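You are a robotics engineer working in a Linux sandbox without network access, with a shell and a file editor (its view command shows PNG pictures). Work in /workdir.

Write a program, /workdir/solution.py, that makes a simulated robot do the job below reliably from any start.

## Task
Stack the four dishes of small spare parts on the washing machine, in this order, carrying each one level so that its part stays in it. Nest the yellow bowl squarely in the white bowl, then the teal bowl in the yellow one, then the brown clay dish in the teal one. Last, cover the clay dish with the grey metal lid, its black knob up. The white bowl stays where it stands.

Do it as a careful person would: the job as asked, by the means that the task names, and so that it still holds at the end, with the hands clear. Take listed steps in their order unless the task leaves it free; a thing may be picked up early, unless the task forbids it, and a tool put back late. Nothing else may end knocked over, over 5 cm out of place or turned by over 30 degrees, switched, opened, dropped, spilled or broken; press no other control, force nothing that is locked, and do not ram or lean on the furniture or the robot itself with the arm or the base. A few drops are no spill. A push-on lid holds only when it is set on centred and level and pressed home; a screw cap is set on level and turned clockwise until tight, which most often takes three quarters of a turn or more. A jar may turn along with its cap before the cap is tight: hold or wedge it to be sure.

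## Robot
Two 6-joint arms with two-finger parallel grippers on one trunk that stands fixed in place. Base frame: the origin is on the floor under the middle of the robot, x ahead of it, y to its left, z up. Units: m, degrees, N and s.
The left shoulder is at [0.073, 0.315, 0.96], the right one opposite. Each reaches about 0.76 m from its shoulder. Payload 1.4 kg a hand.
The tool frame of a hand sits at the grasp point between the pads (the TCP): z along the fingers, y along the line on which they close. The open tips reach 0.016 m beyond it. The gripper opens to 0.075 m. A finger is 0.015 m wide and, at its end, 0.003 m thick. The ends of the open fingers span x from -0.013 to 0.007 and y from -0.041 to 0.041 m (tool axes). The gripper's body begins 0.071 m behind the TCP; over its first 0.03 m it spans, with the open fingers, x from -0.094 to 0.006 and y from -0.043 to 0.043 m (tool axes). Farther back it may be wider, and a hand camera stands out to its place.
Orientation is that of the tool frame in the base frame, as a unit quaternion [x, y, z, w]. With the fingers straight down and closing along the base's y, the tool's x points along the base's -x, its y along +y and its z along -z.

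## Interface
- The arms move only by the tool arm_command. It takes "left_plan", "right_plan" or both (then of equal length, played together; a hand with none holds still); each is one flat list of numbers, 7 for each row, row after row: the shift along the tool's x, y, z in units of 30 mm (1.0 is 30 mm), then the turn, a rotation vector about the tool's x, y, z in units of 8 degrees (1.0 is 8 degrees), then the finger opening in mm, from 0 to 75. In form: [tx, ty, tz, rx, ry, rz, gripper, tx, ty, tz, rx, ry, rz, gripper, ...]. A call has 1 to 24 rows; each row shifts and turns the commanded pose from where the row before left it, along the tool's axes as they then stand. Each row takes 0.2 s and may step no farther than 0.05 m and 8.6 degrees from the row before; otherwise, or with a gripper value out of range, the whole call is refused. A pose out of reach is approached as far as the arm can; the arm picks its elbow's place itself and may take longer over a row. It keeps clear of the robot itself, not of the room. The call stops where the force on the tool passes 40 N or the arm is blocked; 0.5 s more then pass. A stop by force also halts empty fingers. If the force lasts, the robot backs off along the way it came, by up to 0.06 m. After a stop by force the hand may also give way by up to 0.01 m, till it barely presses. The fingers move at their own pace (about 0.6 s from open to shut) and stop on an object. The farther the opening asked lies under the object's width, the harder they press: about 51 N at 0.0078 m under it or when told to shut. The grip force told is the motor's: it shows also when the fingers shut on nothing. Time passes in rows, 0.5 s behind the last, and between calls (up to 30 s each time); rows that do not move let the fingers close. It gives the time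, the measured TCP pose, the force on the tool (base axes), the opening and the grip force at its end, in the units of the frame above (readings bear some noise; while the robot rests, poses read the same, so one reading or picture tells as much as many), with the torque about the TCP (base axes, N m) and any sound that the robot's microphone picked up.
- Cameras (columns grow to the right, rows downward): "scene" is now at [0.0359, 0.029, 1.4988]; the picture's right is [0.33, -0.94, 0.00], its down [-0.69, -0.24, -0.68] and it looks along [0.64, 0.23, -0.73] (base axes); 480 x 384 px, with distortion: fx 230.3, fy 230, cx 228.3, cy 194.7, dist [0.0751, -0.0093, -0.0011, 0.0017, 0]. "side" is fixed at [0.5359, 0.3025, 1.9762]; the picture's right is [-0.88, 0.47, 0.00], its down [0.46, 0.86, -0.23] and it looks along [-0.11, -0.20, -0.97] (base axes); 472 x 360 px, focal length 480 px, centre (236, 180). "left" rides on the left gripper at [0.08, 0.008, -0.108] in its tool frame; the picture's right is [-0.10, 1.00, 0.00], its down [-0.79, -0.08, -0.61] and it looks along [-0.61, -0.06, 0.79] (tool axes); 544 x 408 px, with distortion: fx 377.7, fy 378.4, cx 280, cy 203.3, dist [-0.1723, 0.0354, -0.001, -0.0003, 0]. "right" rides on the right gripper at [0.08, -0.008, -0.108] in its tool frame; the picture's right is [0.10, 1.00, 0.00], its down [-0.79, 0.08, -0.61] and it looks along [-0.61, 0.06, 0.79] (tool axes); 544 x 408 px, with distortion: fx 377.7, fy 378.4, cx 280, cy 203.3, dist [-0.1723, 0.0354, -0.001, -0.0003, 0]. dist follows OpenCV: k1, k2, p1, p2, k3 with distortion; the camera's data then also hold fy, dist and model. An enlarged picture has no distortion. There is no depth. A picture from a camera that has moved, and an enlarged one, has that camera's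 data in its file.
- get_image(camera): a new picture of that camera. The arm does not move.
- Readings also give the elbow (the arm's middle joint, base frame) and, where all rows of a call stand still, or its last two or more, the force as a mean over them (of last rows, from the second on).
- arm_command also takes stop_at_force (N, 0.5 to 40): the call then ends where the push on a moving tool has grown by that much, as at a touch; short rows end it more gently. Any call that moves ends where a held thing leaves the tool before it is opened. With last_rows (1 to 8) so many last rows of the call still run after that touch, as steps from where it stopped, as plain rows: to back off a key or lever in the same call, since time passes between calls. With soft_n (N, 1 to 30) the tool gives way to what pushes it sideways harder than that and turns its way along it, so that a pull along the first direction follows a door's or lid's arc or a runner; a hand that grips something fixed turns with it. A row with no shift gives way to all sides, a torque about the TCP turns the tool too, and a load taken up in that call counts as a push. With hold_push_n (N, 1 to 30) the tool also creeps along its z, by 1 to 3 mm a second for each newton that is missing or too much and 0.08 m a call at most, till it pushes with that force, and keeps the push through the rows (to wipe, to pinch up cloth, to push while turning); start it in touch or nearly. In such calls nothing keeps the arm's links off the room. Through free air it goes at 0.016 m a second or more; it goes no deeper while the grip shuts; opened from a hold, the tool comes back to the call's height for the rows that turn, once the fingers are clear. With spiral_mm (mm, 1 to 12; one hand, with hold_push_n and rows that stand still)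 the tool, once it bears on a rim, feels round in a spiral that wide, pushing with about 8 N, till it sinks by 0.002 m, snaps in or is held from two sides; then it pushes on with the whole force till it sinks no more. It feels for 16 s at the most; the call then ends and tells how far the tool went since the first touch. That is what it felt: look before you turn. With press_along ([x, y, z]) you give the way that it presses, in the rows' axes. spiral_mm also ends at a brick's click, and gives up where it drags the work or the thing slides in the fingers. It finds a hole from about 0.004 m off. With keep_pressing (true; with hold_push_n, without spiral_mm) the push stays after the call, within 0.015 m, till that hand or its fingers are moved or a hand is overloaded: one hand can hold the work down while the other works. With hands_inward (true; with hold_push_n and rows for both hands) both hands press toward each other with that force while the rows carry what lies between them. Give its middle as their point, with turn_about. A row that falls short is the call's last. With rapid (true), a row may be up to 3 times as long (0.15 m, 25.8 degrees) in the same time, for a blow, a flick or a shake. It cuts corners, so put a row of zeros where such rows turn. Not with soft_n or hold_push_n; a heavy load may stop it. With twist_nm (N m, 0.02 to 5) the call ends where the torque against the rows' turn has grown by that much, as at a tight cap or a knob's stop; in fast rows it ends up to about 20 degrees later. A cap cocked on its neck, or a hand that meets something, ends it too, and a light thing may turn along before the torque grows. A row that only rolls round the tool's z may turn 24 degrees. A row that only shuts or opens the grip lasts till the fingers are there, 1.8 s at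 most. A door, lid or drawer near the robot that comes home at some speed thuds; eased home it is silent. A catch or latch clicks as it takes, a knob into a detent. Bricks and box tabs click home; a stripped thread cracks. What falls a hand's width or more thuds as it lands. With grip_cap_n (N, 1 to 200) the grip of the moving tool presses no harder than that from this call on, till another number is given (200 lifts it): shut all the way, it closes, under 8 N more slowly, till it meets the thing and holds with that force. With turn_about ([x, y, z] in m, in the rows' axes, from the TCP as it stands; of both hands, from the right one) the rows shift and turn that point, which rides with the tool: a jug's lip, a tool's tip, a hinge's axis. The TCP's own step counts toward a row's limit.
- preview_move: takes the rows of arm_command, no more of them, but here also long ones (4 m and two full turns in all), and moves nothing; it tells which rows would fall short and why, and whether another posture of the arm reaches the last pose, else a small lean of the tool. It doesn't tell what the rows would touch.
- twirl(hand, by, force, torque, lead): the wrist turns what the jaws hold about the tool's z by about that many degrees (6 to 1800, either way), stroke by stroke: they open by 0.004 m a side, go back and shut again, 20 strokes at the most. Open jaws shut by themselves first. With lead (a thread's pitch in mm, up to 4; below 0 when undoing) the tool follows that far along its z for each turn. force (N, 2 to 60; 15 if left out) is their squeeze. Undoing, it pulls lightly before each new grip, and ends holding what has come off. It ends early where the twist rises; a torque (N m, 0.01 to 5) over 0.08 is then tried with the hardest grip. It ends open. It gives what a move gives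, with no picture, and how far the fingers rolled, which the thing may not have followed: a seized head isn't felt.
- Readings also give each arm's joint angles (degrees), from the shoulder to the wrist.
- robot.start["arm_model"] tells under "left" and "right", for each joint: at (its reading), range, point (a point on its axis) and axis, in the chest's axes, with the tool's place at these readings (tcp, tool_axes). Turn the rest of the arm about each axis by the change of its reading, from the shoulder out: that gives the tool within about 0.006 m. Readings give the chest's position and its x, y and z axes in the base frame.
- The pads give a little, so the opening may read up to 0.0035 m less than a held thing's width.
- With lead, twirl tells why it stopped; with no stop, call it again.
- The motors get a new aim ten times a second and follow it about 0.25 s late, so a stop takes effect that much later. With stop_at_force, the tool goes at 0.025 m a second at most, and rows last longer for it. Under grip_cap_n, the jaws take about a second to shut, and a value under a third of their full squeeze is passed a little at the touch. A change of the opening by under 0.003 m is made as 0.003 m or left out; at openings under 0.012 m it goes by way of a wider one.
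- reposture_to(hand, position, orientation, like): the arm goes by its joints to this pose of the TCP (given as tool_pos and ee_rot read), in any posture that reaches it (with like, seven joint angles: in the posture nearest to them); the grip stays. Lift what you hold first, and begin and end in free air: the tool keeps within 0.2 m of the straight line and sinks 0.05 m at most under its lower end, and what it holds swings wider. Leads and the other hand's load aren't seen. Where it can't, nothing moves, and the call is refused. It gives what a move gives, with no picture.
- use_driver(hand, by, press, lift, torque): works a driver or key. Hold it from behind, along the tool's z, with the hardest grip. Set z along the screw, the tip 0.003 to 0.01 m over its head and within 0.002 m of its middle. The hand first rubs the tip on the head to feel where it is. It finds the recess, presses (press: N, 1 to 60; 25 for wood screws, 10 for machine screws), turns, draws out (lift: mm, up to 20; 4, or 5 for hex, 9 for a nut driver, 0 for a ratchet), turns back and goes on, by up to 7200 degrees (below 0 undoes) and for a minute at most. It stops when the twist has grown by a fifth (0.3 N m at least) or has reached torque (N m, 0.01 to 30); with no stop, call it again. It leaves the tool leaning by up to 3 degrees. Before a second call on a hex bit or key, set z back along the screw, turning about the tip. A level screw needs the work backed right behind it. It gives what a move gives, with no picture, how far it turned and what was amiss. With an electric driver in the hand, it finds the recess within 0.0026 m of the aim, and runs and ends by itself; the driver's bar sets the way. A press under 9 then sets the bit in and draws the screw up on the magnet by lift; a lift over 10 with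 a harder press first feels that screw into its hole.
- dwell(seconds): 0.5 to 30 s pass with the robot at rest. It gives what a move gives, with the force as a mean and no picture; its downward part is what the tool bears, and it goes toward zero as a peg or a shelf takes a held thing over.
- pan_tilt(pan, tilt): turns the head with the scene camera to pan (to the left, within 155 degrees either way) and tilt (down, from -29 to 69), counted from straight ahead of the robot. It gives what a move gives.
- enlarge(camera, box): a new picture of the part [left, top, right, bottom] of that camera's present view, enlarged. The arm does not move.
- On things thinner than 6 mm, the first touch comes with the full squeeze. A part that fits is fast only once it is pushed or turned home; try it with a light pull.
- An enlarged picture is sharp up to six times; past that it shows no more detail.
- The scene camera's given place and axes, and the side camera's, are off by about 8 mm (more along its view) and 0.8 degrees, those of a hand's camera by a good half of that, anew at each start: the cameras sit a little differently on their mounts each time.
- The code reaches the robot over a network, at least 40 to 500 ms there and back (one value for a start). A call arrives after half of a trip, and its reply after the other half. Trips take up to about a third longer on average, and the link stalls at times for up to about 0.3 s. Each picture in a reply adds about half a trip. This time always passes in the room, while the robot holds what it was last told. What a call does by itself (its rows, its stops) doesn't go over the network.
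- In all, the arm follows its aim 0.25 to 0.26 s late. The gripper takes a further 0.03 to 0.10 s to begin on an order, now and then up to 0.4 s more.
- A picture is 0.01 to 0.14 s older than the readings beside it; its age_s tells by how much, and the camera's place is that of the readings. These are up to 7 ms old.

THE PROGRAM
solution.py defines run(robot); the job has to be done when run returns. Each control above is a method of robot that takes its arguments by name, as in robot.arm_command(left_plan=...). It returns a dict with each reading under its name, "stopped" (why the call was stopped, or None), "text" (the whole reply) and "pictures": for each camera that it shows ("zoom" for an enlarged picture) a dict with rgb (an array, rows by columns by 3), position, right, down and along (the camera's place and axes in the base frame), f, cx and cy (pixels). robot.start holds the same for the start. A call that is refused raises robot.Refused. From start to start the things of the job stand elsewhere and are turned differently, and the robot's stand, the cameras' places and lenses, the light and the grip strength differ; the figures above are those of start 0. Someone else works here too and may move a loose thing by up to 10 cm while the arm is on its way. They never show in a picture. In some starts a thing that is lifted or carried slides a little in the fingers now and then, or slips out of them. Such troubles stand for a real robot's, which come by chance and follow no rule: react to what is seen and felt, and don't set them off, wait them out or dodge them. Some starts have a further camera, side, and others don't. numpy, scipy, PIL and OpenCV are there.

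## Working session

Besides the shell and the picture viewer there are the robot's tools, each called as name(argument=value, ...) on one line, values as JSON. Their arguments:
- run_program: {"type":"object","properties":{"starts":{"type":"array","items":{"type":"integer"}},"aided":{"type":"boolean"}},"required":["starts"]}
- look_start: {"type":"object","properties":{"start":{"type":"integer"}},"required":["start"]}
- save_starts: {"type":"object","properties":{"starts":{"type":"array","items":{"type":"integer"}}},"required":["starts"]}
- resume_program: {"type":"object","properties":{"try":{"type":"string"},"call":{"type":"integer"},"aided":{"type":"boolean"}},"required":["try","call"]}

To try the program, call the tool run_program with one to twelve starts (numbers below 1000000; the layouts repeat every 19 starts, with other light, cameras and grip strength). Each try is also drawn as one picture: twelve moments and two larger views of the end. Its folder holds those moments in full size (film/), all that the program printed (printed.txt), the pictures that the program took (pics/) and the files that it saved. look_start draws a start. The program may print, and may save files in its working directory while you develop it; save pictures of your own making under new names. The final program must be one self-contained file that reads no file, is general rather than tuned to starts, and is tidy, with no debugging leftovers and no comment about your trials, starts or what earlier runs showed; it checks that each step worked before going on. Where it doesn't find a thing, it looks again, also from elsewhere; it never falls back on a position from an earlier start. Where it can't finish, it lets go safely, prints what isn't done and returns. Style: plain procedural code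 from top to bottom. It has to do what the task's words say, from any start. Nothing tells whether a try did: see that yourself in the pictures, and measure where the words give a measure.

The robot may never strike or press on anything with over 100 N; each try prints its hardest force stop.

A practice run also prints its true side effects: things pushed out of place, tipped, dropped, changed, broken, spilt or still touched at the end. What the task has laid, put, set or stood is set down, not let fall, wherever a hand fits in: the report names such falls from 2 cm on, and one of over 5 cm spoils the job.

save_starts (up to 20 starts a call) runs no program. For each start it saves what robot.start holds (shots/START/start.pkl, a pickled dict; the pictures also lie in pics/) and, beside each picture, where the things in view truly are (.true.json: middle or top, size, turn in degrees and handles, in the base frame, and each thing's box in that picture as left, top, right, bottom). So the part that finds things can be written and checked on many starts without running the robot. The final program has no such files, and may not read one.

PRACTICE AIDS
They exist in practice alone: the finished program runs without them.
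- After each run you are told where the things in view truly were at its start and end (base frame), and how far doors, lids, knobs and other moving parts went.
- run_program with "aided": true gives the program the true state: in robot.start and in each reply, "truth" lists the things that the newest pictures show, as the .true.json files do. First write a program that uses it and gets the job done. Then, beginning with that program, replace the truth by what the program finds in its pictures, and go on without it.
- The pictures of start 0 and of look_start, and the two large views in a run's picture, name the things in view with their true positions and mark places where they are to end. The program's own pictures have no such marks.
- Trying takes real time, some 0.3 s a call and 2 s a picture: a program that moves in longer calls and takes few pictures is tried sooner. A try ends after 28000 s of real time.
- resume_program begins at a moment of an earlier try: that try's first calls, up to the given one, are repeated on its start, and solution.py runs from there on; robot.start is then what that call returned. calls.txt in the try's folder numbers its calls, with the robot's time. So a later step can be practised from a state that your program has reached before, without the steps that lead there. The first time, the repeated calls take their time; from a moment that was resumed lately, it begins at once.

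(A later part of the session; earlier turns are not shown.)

View /workdir/pics/m.png

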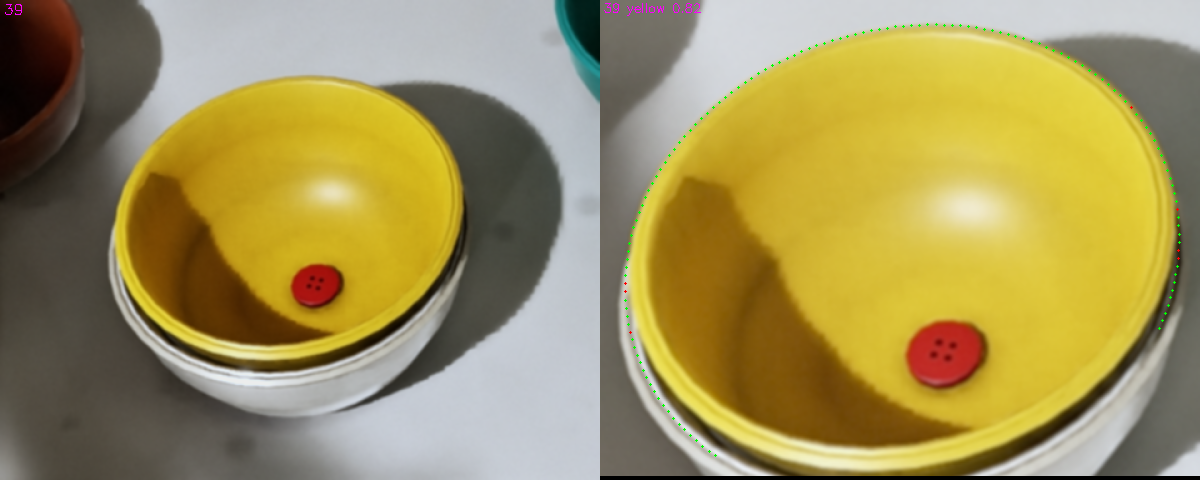

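```bash
cd /workdir && sed -n 1,330p dev/main.py
```

```text
"""Stack the dishes of spare parts on the washing machine and cover them with the lid.

Poses are 4 x 4 matrices in the base frame. A dish's frame has its origin in the middle of
its foot and z up its axis.
"""
import itertools
import math
from types import SimpleNamespace

import cv2
import numpy as np
from scipy.spatial.transform import Rotation

# ---------------------------------------------------------------------------- the job

ORDER = ["white", "yellow", "teal", "clay", "lid"]
UNDER = dict(zip(ORDER[1:], ORDER))
WORDS = {"white": "white bowl", "yellow": "yellow bowl", "teal": "teal bowl", "clay": "clay dish", "lid": "lid"}
WORKTOP = 0.85


def bowl_parts(radius, tint):
    wall = [(radius * r, 0.066 * z) for r, z in ((0.45, 0), (0.78, 0.2), (0.95, 0.6), (1, 1))]
    lip = [(radius + 0.0026, 0.0645), (radius + 0.0026, 0.0665), (radius + 0.001, 0.068)]
    return [(wall, tint), (lip, tint)]


# Each thing is made of convex round parts: a profile of (radius, height) and a colour.
PARTS = {
    "white": bowl_parts(0.074, None),
    "yellow": bowl_parts(0.070, "yellow"),
    "teal": bowl_parts(0.070, "teal"),
    "clay": [([(0.033, 0), (0.0645, 0.0236), (0.0696, 0.0544), (0.067, 0.056)], "clay")],
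    "lid": [([(0.0826, 0.006), (0.045, 0.019), (0.007, 0.021)], None),
            ([(0.007, 0.021), (0.007, 0.032)], "black"),
            ([(0.007, 0.032), (0.0165, 0.036), (0.0165, 0.044), (0.014, 0.046)], "black")],
}
CREASES = {"clay": [(0.0696, 0.0544), (0.067, 0.056)]}  # circles that show inside the outline, seen from above
RIM = {"white": (0.0766, 0.066), "yellow": (0.0726, 0.066), "teal": (0.0726, 0.066), "clay": (0.0696, 0.056),
       "lid": (0.0826, 0.006), "fingers": (0, 0)}
SEAT = {"yellow": 0.017, "teal": 0.029, "clay": 0.039, "lid": 0.056}  # foot over the foot of the dish below
BITE = {"yellow": 0.018, "teal": 0.023, "clay": 0.027, "lid": 0}  # finger tips under the rim
SQUEEZE = {"yellow": 15, "teal": 15, "clay": 45, "lid": 30}
CLEAR = {"white": 0.8, "yellow": 0.8, "teal": 0.8, "clay": 0.62, "lid": 0.8}  # share of a free outline that shows
COVERED = {"white": 0.3, "yellow": 0.13, "teal": 0.2, "clay": 0.13}  # the least that shows under a held dish
WALL_LEAN = 7.5
MOST_LEAN = 7  # degrees by which a carried dish may be tipped
KNOB_HEIGHT = 0.042

# ---------------------------------------------------------------------------- the robot

HANDS = {"left": 1, "right": -1}
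UPPER_ARM, FOREARM, FOREARM_CRANK = 0.264, math.hypot(0.245, 0.06), math.atan2(0.06, 0.245)
PLAY = np.array([0.2, 0.62, 0.42, 0.28, 0.32, 0.18])  # degrees by which friction holds each joint back
STRETCH = 0.001  # how far the arm reaches out as it is rid of a load
# The edges of one open finger that the hand's camera sees, in the tool frame.
FINGER = np.array([(-0.031, 0.0375, -0.016), (-0.007, 0.0375, 0.0155), (0.005, 0.0375, 0.016),
                   (0.0057, 0.0398, 0.015), (0.006, 0.0446, -0.012), (0.006, 0.0526, -0.031)])
# Balls (x, y, z, radius) round the camera, its stalk, the gripper's body and the fingers.
BODY = np.array([(0.08, 0.004, -0.108, 0.016), (0.08, -0.004, -0.108, 0.016), (0.045, 0, -0.125, 0.008),
                 (-0.005, 0.07, -0.085, 0.012), (-0.005, -0.07, -0.085, 0.012), (-0.044, 0, -0.14, 0.04),
                 (-0.044, 0, -0.24, 0.05)])
FINGERS = np.array([(0, side * y, z, 0.008) for side in (1, -1) for y, z in ((0.03, 0.008), (0.036, -0.02), (0.045, -0.055))])

state = SimpleNamespace()


class Setback(Exception):
    """A step did not work; the text says how."""


# ---------------------------------------------------------------------------- geometry

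def turn(axis, degrees):
    c, s = math.cos(math.radians(degrees)), math.sin(math.radians(degrees))
    return np.array({"x": [[1, 0, 0], [0, c, -s], [0, s, c]], "y": [[c, 0, s], [0, 1, 0], [-s, 0, c]],
                     "z": [[c, -s, 0], [s, c, 0], [0, 0, 1]]}[axis], float)


def pose(position, rotation=np.eye(3)):
    M = np.eye(4)
    M[:3, :3], M[:3, 3] = rotation, position
    return M


def apply(M, points):
    return np.asarray(points) @ M[:3, :3].T + M[:3, 3]


def shifted(M, by):
    return pose(M[:3, 3] + by, M[:3, :3])


def backed(M, distance):
    return shifted(M, -distance * M[:3, 2])


def spin(vector):
    return Rotation.from_rotvec(vector).as_matrix()


def gap(A, B):
    """The shift and the rotation vector, in base axes, that lead from A to B."""
    return B[:3, 3] - A[:3, 3], Rotation.from_matrix(B[:3, :3] @ A[:3, :3].T).as_rotvec()


def blend(A, B, share):
    shift, rotation = gap(A, B)
    return pose(A[:3, 3] + share * shift, spin(share * rotation) @ A[:3, :3])


def rim_middle(name, M):
    return apply(M, (0, 0, RIM[name][1]))


def tipped(M, other=np.eye(4)):
    """Degrees between the axes of two dishes, or between a dish's axis and the vertical."""
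    return math.degrees(math.acos(np.clip(M[:3, 2] @ other[:3, 2], -1, 1)))


def upright_to(axis):
    """The smallest rotation that takes the vertical to this axis."""
    side = np.cross([0, 0, 1], axis)
    return spin(side / np.sinc(math.acos(np.clip(axis[2], -0.999, 1)) / math.pi))


def shoulder(hand):
    return np.array([0.06, 0.3 * HANDS[hand], 0.96])


def heading(hand, position):
    x, y = position[:2] - shoulder(hand)[:2]
    return math.degrees(math.atan2(y, x))


def tool_pose(hand, q):
    M = pose(shoulder(hand), turn("z", q[0])) @ pose((0.02, 0, 0), turn("y", q[1]))
    M = M @ pose((0, 0, UPPER_ARM), turn("y", q[2] - 90)) @ pose((0.245, 0, 0.06), turn("y", q[3]))
    return M @ pose((0.074, 0, 0), turn("z", q[4]) @ turn("x", q[5])) @ pose((0.1663, 0, -0.044), turn("y", 90))


def joints(hand, M):
    """Joint angles for a tool pose, and how much reach is to spare (below zero where it can't be had)."""
    wrist = apply(M, (-0.044, 0, -0.1663)) - shoulder(hand)
    swing = math.degrees(math.atan2(wrist[1], wrist[0]))
    A = turn("z", -swing) @ M[:3, :3]
    yaw, pitch = math.degrees(math.asin(np.clip(A[1, 2], -1, 1))), math.atan2(-A[2, 2], A[0, 2])
    B = (turn("y", math.degrees(pitch)) @ turn("z", yaw)).T @ A
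    out, up = math.hypot(wrist[0], wrist[1]) - 0.02 - 0.074 * math.cos(pitch), wrist[2] + 0.074 * math.sin(pitch)
    span = math.hypot(out, up)
    bend = math.acos(np.clip((span ** 2 - UPPER_ARM ** 2 - FOREARM ** 2) / (2 * UPPER_ARM * FOREARM), -1, 1))
    lift = math.atan2(out, up) - math.atan2(FOREARM * math.sin(bend), UPPER_ARM + FOREARM * math.cos(bend))
    elbow = bend + FOREARM_CRANK
    q = np.array([swing, math.degrees(lift), math.degrees(elbow), 90 + math.degrees(pitch - lift - elbow), yaw,
                  math.degrees(math.atan2(B[2, 1], B[1, 1]))])
    to_stop = min(172 - q[2], 87 - abs(q[3]), 87 - abs(q[4]), 116 - abs(q[5]))
    return q, min(UPPER_ARM + FOREARM - span, 0.003 * to_stop)


# ---------------------------------------------------------------------------- fitting outlines to pictures

RING = np.radians(np.arange(0, 360, 3.0))


def circle(radius, height, angles=RING):
    return np.c_[radius * np.cos(angles), radius * np.sin(angles), np.full(len(angles), height)]


def pixels(pic, points, lens=True):
    d = points - pic["position"]
    depth = np.maximum(d @ pic["along"], 0.01)
    x, y = d @ pic["right"] / depth, d @ pic["down"] / depth
    if lens and "dist" in pic:
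        k1, k2, p1, p2, k3 = pic["dist"]
        r2 = np.minimum(x * x + y * y, 2.0)
        g = 1 + r2 * (k1 + r2 * (k2 + r2 * k3))
        x, y = x * g + 2 * p1 * x * y + p2 * (r2 + 2 * x * x), y * g + p1 * (r2 + 2 * y * y) + 2 * p2 * x * y
    return np.stack([pic["f"] * x + pic["cx"], pic.get("fy", pic["f"]) * y + pic["cy"]], -1)


def in_view(pic, uv):
    height, width = pic["rgb"].shape[:2]
    return (uv[..., 0] > 4) & (uv[..., 1] > 4) & (uv[..., 0] < width - 5) & (uv[..., 1] < height - 5)


def colours_at(pic, uv):
    uv = uv.astype(np.float32)
    return cv2.remap(pic["rgb"], uv[..., 0], uv[..., 1], cv2.INTER_LINEAR, borderMode=cv2.BORDER_REPLICATE)


def tinted(tint, rgb):
    """How well colours match a tint, from 0 to 1; for black, a measure of darkness."""
    r, g, b = rgb[..., 0], rgb[..., 1], rgb[..., 2]
    top = rgb.max(-1) + 12
    if tint == "yellow":
        return np.clip(((g - b) / top - 0.2) / 0.15, 0, 1) * (r > 0.9 * g)
    if tint == "teal":
        return np.clip(((np.minimum(g, 1.2 * b) - r) / top - 0.15) / 0.15, 0, 1)
    if tint == "clay":
        return np.clip(((r - np.maximum(g, b)) / top - 0.12) / 0.15, 0, 1) * ((g - b) / top < 0.25)
    return 2.5 * np.log(150 / np.minimum(top, 150))


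def finger_edges():
    edges = []
    for side in (1, -1):
        corners = FINGER * [1, side, 1]
        for a, b, count in zip(corners, corners[1:], (14, 8, 3, 12, 14)):
            points = a + np.outer((np.arange(count) + 0.5) / count, b - a)
            edges.append((points, points + 0.01 * side * (b - a), "black"))
    return edges


def dish_edges(pic, name, M):
    hulls = []
    for profile, tint in PARTS[name]:
        cloud = np.concatenate([circle(r, z) for r, z in profile])
        uv = pixels(pic, apply(M, cloud), lens=False).astype(np.float32)
        ring = cv2.convexHull(uv, returnPoints=False)[:, 0]
        ring = np.r_[ring, ring[0]]
        hulls.append((cloud[ring], uv[ring], np.r_[0, np.cumsum(np.linalg.norm(np.diff(uv[ring], axis=0), axis=1))], tint))
    step = max(hull[2][-1] for hull in hulls) / 200
    eye = apply(np.linalg.inv(M), pic["position"])
    near = math.atan2(eye[1], eye[0]) + np.radians(np.arange(-81, 82, 3))
    edges = [(circle(r, z, near), circle(r, z, near + 0.01), None) for r, z in CREASES.get(name, ()) if eye[2] > z + 0.004]
    for cloud, _, way, tint in hulls:
        at = np.arange(0, way[-1], step / 2 if tint == "black" else step)
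        points, ahead = (np.stack([np.interp(s, way, c, period=way[-1]) for c in cloud.T], 1) for s in (at, at + 0.5))
        flat = pixels(pic, apply(M, points), lens=False).tolist()
        free = np.ones(len(at), bool)
        for other, border, _, other_tint in hulls:
            if other is not cloud and other_tint in (tint, "black"):
                free &= [cv2.pointPolygonTest(border, uv, True) < -0.3 for uv in flat]
        edges.append((points[free], ahead[free], tint))
    return edges


def nested(name, points):
    """Which points of a dish are hidden down in the dish that it goes into."""
    if UNDER.get(name) not in state.where:
        return np.zeros(len(points), bool)
    radius, height = RIM[UNDER[name]]
    x, y, z = apply(np.linalg.inv(state.where[UNDER[name]]), points).T
    return (np.hypot(x, y) < radius) & (z < height + 0.002)


def outline(pic, name, M):
    """Points of a thing's outline in its own frame, their outward normals in the picture and their tints."""
    edges = finger_edges() if name == "fingers" else dish_edges(pic, name, M)
    points, ahead = (np.concatenate([edge[k] for edge in edges]) for k in (0, 1))
    along = pixels(pic, apply(M, ahead)) - pixels(pic, apply(M, points))
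    normals = np.c_[along[:, 1], -along[:, 0]] / np.maximum(np.linalg.norm(along, axis=1), 1e-9)[:, None]
    shown = ~nested(name, apply(M, points))
    return points[shown], normals[shown], np.array([edge[2] for edge in edges for _ in edge[0]], object)[shown]


def edge_table(pic, uv, normals, tints, reach, depth):
    """The edges within reach of each outline point, by half pixels: their scores and their exact offsets."""
    deep = int(np.clip(2 * depth, 6, 30))
    offsets = np.arange(-2 * reach - deep, 2 * reach + 7) / 2
    at = uv[:, None] + offsets[None, :, None] * normals[:, None]
    along = np.c_[-normals[:, 1], normals[:, 0]][:, None]
    rgb = sum(colours_at(pic, at + side * along) for side in (-1.5, 0, 1.5)) / 3
    k = np.arange(deep, len(offsets) - 6)
    slope = np.linalg.norm(rgb[:, k + 1] - rgb[:, k - 1], axis=2)
    score = slope / (slope + 6) * in_view(pic, at[:, k])
    for tint in set(tints) - {None}:
        has = tinted(tint, rgb[tints == tint])
        within = has[:, k - 6] if tint == "black" else np.maximum(has[:, k - 6], has[:, k - deep])
        score[tints == tint] *= 0.15 + 0.85 * np.clip(within - has[:, k + 6], 0, 1)
    before, after = np.roll(slope, 1, 1), np.roll(slope, -1, 1)
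    peak = (slope >= before) & (slope > after) & (slope > 2)
    peak[:, [0, -1]] = False
    return score * peak, offsets[k] + peak * 0.25 * (before - after) / np.minimum(before - 2 * slope + after, -1e-3)


def best_step(J, score, exact, reach, z, rng):
    """The change of pose that lays most outline points on edges. J gives their motion; z is the change so far."""
    slack = max(0.6, reach / 12)
    last, wide = score.shape[1] - 1, int(5 * slack)
    padded = np.pad(score, ((0, 0), (wide, wide)))
    near = np.max([padded[:, d:d + last + 1] * math.exp(-0.125 * ((d - wide) / slack) ** 2) for d in range(2 * wide + 1)], 0)

    def merit(steps):
        k = np.clip(np.rint(2 * (steps @ J.T + reach)).astype(int), 0, last)
        return (near[np.arange(len(J)), k] * (k > 0) * (k < last)).sum(1) - ((z + steps) ** 2).sum(1)

    row, column = np.nonzero(score)
    rows, offsets, scores = J[row], exact[row, column], score[row, column]
    odds = scores ** 3 / np.sqrt(np.bincount(row, scores ** 3)[row])
    picks = rng.choice(len(row), (3000 if reach > 3 else 1, 5), p=odds / odds.sum())
    A, b = rows[picks] / slack, offsets[picks] / slack
    tries = np.linalg.solve(A.transpose(0, 2, 1) @ A + np.eye(5), (np.einsum("nij,ni->nj", A, b) - z)[..., None])[..., 0]
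    tries[0] = 0
    best = tries[np.argsort(-merit(tries))[:12]]
    for step in best:
        for _ in range(6):
            weight = scores * np.exp(-0.5 * ((offsets - rows @ step) / (1.3 * slack)) ** 2) / (4 * slack ** 2)
            step[:] = np.linalg.solve((rows.T * weight) @ rows + np.eye(5), rows.T @ (weight * offsets) - z)
    return best[merit(best).argmax()]


def fit(pic, name, guess, shift, tip, axes=np.eye(3)):
    """Fit a thing's outline, about `shift` metres (along the given axes) and `tip` degrees from a guess.

    Gives the pose, the share of the outline in view that lies on edges, and the doubt of the position in metres.
    """
    rng = np.random.default_rng(0)
    spread = np.r_[np.ones(3) * shift, np.radians([tip, tip])]
    pivot = rim_middle(name, guess)

    def moved(z):
        R = spin(np.r_[z[3:] * spread[3:], 0])
        return pose(pivot + axes @ (z[:3] * spread[:3]) + R @ (guess[:3, 3] - pivot), R @ guess[:3, :3])

    scale = pic["f"] / max((pivot - pic["position"]) @ pic["along"], 0.08)
    widest, z = int(np.clip(2.5 * np.max(shift) * scale, 8, 90)), np.zeros(5)
    for reach in (widest, max(widest // 2, 8), max(widest // 4, 8), 7, 3):
        points, normals, tints = outline(pic, name, moved(z))
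        if len(points) < 20:
            return guess, 0.0, np.inf
        uv = pixels(pic, apply(moved(z), points))
        J = np.stack([((pixels(pic, apply(moved(z + 0.01 * e), points)) - uv) * normals).sum(1) / 0.01 for e in np.eye(5)], 1)
        score, exact = edge_table(pic, uv, normals, tints, reach, 0.006 * scale)
        pic["dbg"] = uv, 0 * uv[:, 0]  #DBG
        if np.count_nonzero(score) < 20:
            return guess, 0.0, np.inf
        step = best_step(J, score, exact, reach, z, rng)
        z = z + step
    hit = (score * (abs(exact - (J @ step)[:, None]) < 1.2)).max(1)
```

```bash
cd /workdir && sed -n 330,640p dev/main.py
```

```text
    hit = (score * (abs(exact - (J @ step)[:, None]) < 1.2)).max(1)
    doubt = np.sqrt(np.diag(np.linalg.inv((J.T * hit) @ J / 4 + np.eye(5)))) * spread
    pic["dbg"] = uv, hit  #DBG
    dbg_fit(pic, name, guess, shift, tip, moved(z), hit.sum() / max(in_view(pic, uv).sum(), 60), np.linalg.norm(doubt[:3]))  #DBG
    return moved(z), hit.sum() / max(in_view(pic, uv).sum(), 60), np.linalg.norm(doubt[:3])


def best_fit(pic, name, guess, shift, tip):
    """Fit near the guess, or farther from it where that matches clearly better."""
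    near, far = fit(pic, name, guess, shift, tip), fit(pic, name, guess, min(3 * shift, 0.025), 2 * tip)
    return (far if far[1] > near[1] + 0.08 else near)[:2]


def looks_right(pic, name, M):
    """Whether a dish shows its colour inside its rim, or the lid its black knob."""
    radius, height = (0.014, 0.04) if name == "lid" else (RIM[name][0], RIM[name][1] - 0.008)
    uv = pixels(pic, apply(M, np.concatenate([circle(share * radius, height, RING[::4]) for share in (0.4, 0.6, 0.8)])))
    rgb = colours_at(pic, uv[None])[0][in_view(pic, uv)]
    shows = tinted("black", rgb) > 1 if name == "lid" else pale(rgb) if name == "white" else tinted(name, rgb) > 0.3
    pic["shows"] = np.mean(shows) if len(rgb) else 0  #DBG
    return len(rgb) > 10 and np.mean(shows) > (0.4 if name in ("white", "lid") else 0.15)


def pale(rgb):
    return (rgb.max(-1) > 60) & (rgb.min(-1) > 0.6 * rgb.max(-1))


def likely_places(pic, name, foot):
    """Where a thing with its foot at this height shows its rim and colour, the best place first."""
    radius, height = RIM[name]
    cell = 0.0025
    x, y = np.meshgrid(np.arange(0.2, 1.05, cell), np.arange(-0.6, 0.7, cell), indexing="ij")

    def plan_view(z):
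        uv = pixels(pic, np.stack([x, y, np.full(x.shape, foot + z)], -1))
        return colours_at(pic, uv), in_view(pic, uv)

    def mean_under(image, kernel):
        return cv2.filter2D(image.astype(np.float32), -1, (kernel / kernel.sum()).astype(np.float32))

    top, seen = plan_view(height)
    gx, gy = (cv2.Sobel(top, cv2.CV_32F, *order) / 8 for order in ((0, 1), (1, 0)))
    norm = seen / ((gx * gx + gy * gy).sum(2) + 30)
    u, v = np.meshgrid(*[np.arange(-40, 41) * cell] * 2, indexing="ij")
    r, angle = np.hypot(u, v), np.arctan2(v, u)
    ring = np.exp(-0.5 * ((r - radius + 0.001) / 0.002) ** 2).astype(np.float32)
    score = sum(cv2.filter2D((part.sum(2) * norm).astype(np.float32), -1, (ring * wave / ring.sum()).astype(np.float32))
                for part, wave in ((gx * gx - gy * gy, np.cos(2 * angle)), (2 * gx * gy, np.sin(2 * angle))))
    if name == "lid":
        knob = tinted("black", plan_view(KNOB_HEIGHT)[0]) > 1
        score *= mean_under(pale(top), r < radius) * mean_under(knob, r < 0.013)
    else:
        score *= mean_under(pale(top) if name == "white" else tinted(name, top), r < radius - 0.005)
    places = []
    for _ in range(4):
        i, j = np.unravel_index(score.argmax(), score.shape)
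        if score[i, j] > 0.03:
            places.append(pose((x[i, j], y[i, j], foot)))
        score[np.hypot(x - x[i, j], y - y[i, j]) < 0.04] = 0
    return places


# ---------------------------------------------------------------------------- looking

def developed(camera, pic):
    """A picture smoothed and freed of its camera's colour cast, which the pale room in its first picture tells."""
    rgb = cv2.GaussianBlur(pic["rgb"].astype(np.float32), (0, 0), 0.8)
    if camera not in state.gains:
        room = rgb[(rgb.max(-1) > 80) & (rgb.min(-1) > 0.45 * rgb.max(-1))]
        white = np.median(room, 0) if len(room) else np.ones(3, np.float32)
        state.gains[camera] = white.mean() / white
    gains = state.gains[camera]
    return {**pic, "rgb": np.minimum(rgb * gains, 255 * gains.min())}


def head_picture(middle=None, half=0.105):
    """An enlarged picture from the head: of the room round a point, or of the whole worktop."""
    head = state.head
    height, width = head["rgb"].shape[:2]
    if middle is None:
        uv = pixels(head, np.array([(x, y, WORKTOP) for x in (0.33, 0.9) for y in (-0.42, 0.52)]))
        low, high = uv.min(0), uv.max(0)
    else:
        size = half * head["f"] / ((middle - head["position"]) @ head["along"]) * np.array([1.25, 1])
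        low, high = pixels(head, middle) - size, pixels(head, middle) + size
    low = np.clip(low, 0, (width - 30, height - 30))
    high = np.clip(high, low + 24, (width, height))
    reply = state.robot.enlarge(camera="scene", box=[int(v) for v in (*low, *high)])
    dbg_pic(reply, "scene")  #DBG
    return developed("scene", reply["pictures"]["zoom"])


def hand_picture(hand):
    reply = state.robot.get_image(camera=hand)
    dbg_pic(reply, hand)  #DBG
    pic = developed(hand, reply["pictures"][hand])
    pic["position"] = pic["position"] - reading(hand)[:3, :3] @ state.mount.get(hand, np.zeros(3))
    return pic


def calibrate(hand):
    """Find where the hand's camera truly sits, from the place of the open fingers in its picture."""
    if hand not in state.mount:
        tool = reading(hand)
        seen, match, _ = fit(hand_picture(hand), "fingers", tool, 0.005, 0.01)
        if match > 0.6:
            state.mount[hand] = tool[:3, :3].T @ (seen[:3, 3] - tool[:3, 3])


def head_look(name, guess, shift, tip):
    """The pose of a thing that stands free, as the head sees it near a guess; None if it isn't there."""
    pic = head_picture(apply(guess, (0, 0, 0.035)))
    seen, match = best_fit(pic, name, guess, shift, tip)
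    return seen if match > 0.55 * CLEAR[name] and looks_right(pic, name, seen) else None


def look_from_hand(hand):
    """A picture of the worktop from the hand's camera."""
    swing(hand, tool_pose(hand, (heading(hand, np.array([0.6, 0.07])), -10, 90, 70, 0, 0)))
    pic = hand_picture(hand)
    park(hand)
    return pic


def find(name, *guesses):
    """Find a thing afresh: where it is expected, else all over the worktop, from the head and then from each hand."""
    guesses += (state.where[name],) if name in state.where else ()
    for guess in guesses:
        seen = head_look(name, guess, 0.008, 4)
        if seen is not None:
            return seen
    feet = {round(z, 2) for z in [state.worktop] + [M[2, 3] for M in guesses]}
    taken = [M[:2, 3] for other, M in state.where.items() if other != name and other not in state.stack]
    for viewer in ("head", "left", "right", "head"):
        pic = head_picture() if viewer == "head" else look_from_hand(viewer)
        for guess in (guess for foot in sorted(feet) for guess in likely_places(pic, name, foot)):
            if any(np.linalg.norm(place - guess[:2, 3]) < 0.07 for place in taken):
                continue
            seen = head_look(name, guess, 0.015, 2)
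            if seen is None and viewer != "head":
                near, match = best_fit(pic, name, guess, 0.015, 4)
                seen = near if match > 0.6 * CLEAR[name] and looks_right(pic, name, near) else None
            if seen is not None:
                return seen
    raise Setback(f"the {WORDS[name]} is nowhere to be seen")


# ---------------------------------------------------------------------------- moving

def reading(hand):
    return pose(state.reply[hand + "_tool_pos"], Rotation.from_quat(state.reply[hand + "_ee_rot"]).as_matrix())


def follow(hand, poses, openings=None, **options):
    """Send the tool through these poses, one a row, leading each joint by its play."""
    openings = openings or [state.opening[hand]] * len(poses)
    for first in range(0, len(poses), 24):
        plan, aim, sent, lead = [], state.aim[hand], state.sent[hand], state.lead[hand]
        for goal, opening in zip(poses[first:first + 24], openings[first:first + 24]):
            q = joints(hand, goal)[0]
            change = q - joints(hand, aim)[0]
            lead = lead + (PLAY * np.sign(change) - lead) * np.minimum(abs(change) / 0.35, 1)
            led = tool_pose(hand, q + lead) @ np.linalg.inv(tool_pose(hand, q)) @ goal
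            step = np.linalg.inv(sent) @ led
            plan += [*step[:3, 3] / 0.03, *Rotation.from_matrix(step[:3, :3]).as_rotvec(degrees=True) / 8, opening]
            aim, sent = goal, led
        state.reply = state.robot.arm_command(**{hand + "_plan": [float(v) for v in plan]}, **options)
        state.aim[hand], state.sent[hand], state.lead[hand], state.opening[hand] = aim, sent, lead, opening
        dbg_move(hand)  #DBG
        if state.reply["stopped"] or "out of reach" in state.reply["text"]:
            start_from_reading(hand)
            raise Setback(f"the {hand} arm didn't get there: {state.reply['stopped'] or 'out of reach'}")


def start_from_reading(hand):
    state.aim[hand], state.sent[hand], state.lead[hand] = reading(hand), reading(hand), np.zeros(6)


def eased(path, pace):
    """Poses along path(0..1) that start and end gently and lie at most `pace` metres apart."""
    probes = [path(s) for s in np.linspace(0, 1, 21)]
    longest = max(max(np.linalg.norm(shift), 0.25 * np.linalg.norm(rotation)) for shift, rotation in map(gap, probes, probes[1:]))
    count = max(2, math.ceil(20 * longest * 1.6 / pace))
    return [path(0.5 - 0.5 * math.cos(math.pi * k / count)) for k in range(1, count + 1)]


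def move(hand, goal, pace=0.02):
    start = state.aim[hand]
    follow(hand, eased(lambda s: blend(start, goal, s), pace))


def swing(hand, goal):
    """Go to a pose joint by joint, so that the whole way is within reach."""
    a, b = joints(hand, state.aim[hand])[0], joints(hand, goal)[0]
    follow(hand, eased(lambda s: tool_pose(hand, a + s * (b - a)), 0.028))


def steer(hand, goal, pace=0.015, within=0.0015, tries=5):
    """Bring the tool's reading to a pose, making up for sag and friction."""
    for _ in range(tries):
        shift, rotation = gap(reading(hand), goal)
        if np.linalg.norm(shift) < within and np.linalg.norm(rotation) < 8 * within:
            break
        aim = pose(state.aim[hand][:3, 3] + shift, spin(rotation) @ state.aim[hand][:3, :3])
        lead = np.linalg.norm(gap(goal, aim)[0])
        move(hand, blend(goal, aim, min(1, (0.04 if state.held else 0.02) / max(lead, 1e-6))), pace)


def set_fingers(hand, *openings, **options):
    follow(hand, [state.aim[hand]] * len(openings), list(openings), **options)


def drawn_back(hand, tool):
    """A pose high and near the shoulder, with the arm pointing the same way."""
    return tool_pose(hand, (joints(hand, tool)[0][0], -10, 90, 45, 0, 0))


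def park(hand):
    swing(hand, tool_pose(hand, (35 * HANDS[hand], 0, 80, 55, 0, 0)))
    set_fingers(hand, 75)
    state.busy = None


# ---------------------------------------------------------------------------- planning

def seat_on(name, below):
    """Where a thing comes to rest on the one below it: bowls level, the lid flat on the rim."""
    base = state.where[below]
    R = base[:3, :3] if name == "lid" else np.eye(3)
    return pose(rim_middle(below, base) + R[:, 2] * (SEAT[name] - RIM[below][1]), R)


def above(below):
    return pose(rim_middle(below, state.where[below]) + (0, 0, 0.025))


def on_stack(name):
    return np.linalg.norm(state.where[name][:2, 3] - state.where[state.stack[-1]][:2, 3]) < 0.1


def grip_in_dish(name, side, tilt, bite):
    """The tool in the frame of a dish that it holds by the knob, or by the wall on the dish's +x side."""
    lean = 0 if name == "lid" else WALL_LEAN
    R = turn("y", lean) @ turn("z", -90 * side) @ turn("y", 180 - tilt)
    if name == "lid":
        return pose((0, 0, KNOB_HEIGHT), R)
    bite = min(bite, 0.047 * math.cos(math.radians(tilt)))
    ahead = bite * math.tan(math.radians(tilt)) / 2 - 0.008
    corner = (0.0655 - bite * math.tan(math.radians(lean)), -side * ahead, RIM[name][1] - bite)
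    return pose(corner - R @ (0.007, 0, 0.016), R)


def facing(hand, M, bearing):
    """A dish's pose, turned about its axis so that its +x side lies at this bearing from the arm's heading."""
    return pose(M[:3, 3], upright_to(M[:3, 2]) @ turn("z", heading(hand, M[:3, 3]) + bearing))


def clearance(tool, balls, names):
    """The least distance of balls on the tool from the worktop and from the named things."""
    points = apply(tool, balls[:, :3])
    least = points[:, 2] - state.worktop - 0.008
    for name in names:
        foot = state.where[name][:3, 3]
        away = np.linalg.norm(points[:, :2] - foot[:2], axis=1)
        solids = ((0.083, 0.012), (0.055, 0.021), (0.017, 0.046)) if name == "lid" else ((RIM[name][0], RIM[name][1] + 0.002),)
        for radius, height in solids:
            beside, over = away - radius, points[:, 2] - foot[2] - height
            least = np.minimum(least, np.where((beside > 0) & (over > 0), np.hypot(beside, over), np.maximum(beside, over)))
    return (least - balls[:, 3]).min()


def strain(hand, tools, balls, names):
    """A cost that grows as poses come near the end of the arm's reach or near other things."""
    spare = min(joints(hand, tool)[1] for tool in tools)
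    room = min(clearance(tool, balls, names) for tool in tools)
    return (max(0, 0.03 - spare) / 0.01) ** 2 + (max(0, 0.022 - room) / 0.006) ** 2 + 100 * (spare < 0) + 100 * (room < 0.003)


def choose_grip(name, below):
    """The hand, grip and bearings that best serve both to pick a thing up and to lower it on the stack.

    A dish at the end of the reach may be gripped a little short: the closing fingers then draw it in.
    """
    others = [other for other in state.where if other != name]
    source, seat, bite = state.where[name], seat_on(name, below), BITE[name]
    if on_stack(name):
        bite = np.clip(rim_middle(name, source)[2] - rim_middle(below, state.where[below])[2] - 0.004, 0.01, bite)
    plans = []
    for hand, side, tilt, short in itertools.product(HANDS, (1, -1), range(35, 66, 5), (0,) if name == "lid" else (0, 0.014)):
        grip = grip_in_dish(name, side, tilt, bite)
        catch = shifted(grip, (-0.3 * short, side * short, 0))
        picks, places = [], []
        for bearing in side * (np.arange(60, 121, 15) if name == "lid" else np.arange(100, 161, 10)):
            bias = abs(abs(bearing) - (90 if name == "lid" else 125)) / 60
            goes = sum(tried[:2] == (name, hand) and abs(tried[2] - bearing) < 15 for tried in state.tried)
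            dish = facing(hand, source, bearing)
            tool, sunken = dish @ catch, -15 * dish[2, 0] * on_stack(name)
            tools = (backed(tool, 0.09), backed(tool, 0.045), tool, shifted(tool, (0, 0, 0.02)))
            picks.append((bias + sunken + max(0, goes - 0.5) + strain(hand, tools, np.r_[BODY, FINGERS], others), bearing))
            tools = [facing(hand, M, bearing) @ grip for M in (above(below), seat)]
            places.append((bias + strain(hand, tools + [backed(tools[1], 0.05)], BODY, others), bearing))
        cost = min(picks)[0] + min(places)[0] + abs(tilt - 42) / 12 + 1.5 * (side != HANDS[hand]) + 2.5 * (short > 0)
        plans.append(SimpleNamespace(cost=cost, hand=hand, grip=catch, pick=min(picks)[1], place=min(places)[1]))
        plans[-1].tilt = tilt + (short > 0)  #DBG
    best = min(plans, key=lambda plan: plan.cost)
    print("plan", name, best.hand, best.pick, best.place, best.tilt, round(best.cost, 1))  #DBG
    if best.cost > 100:
        raise Setback("no hand can reach it there")
    return best
```

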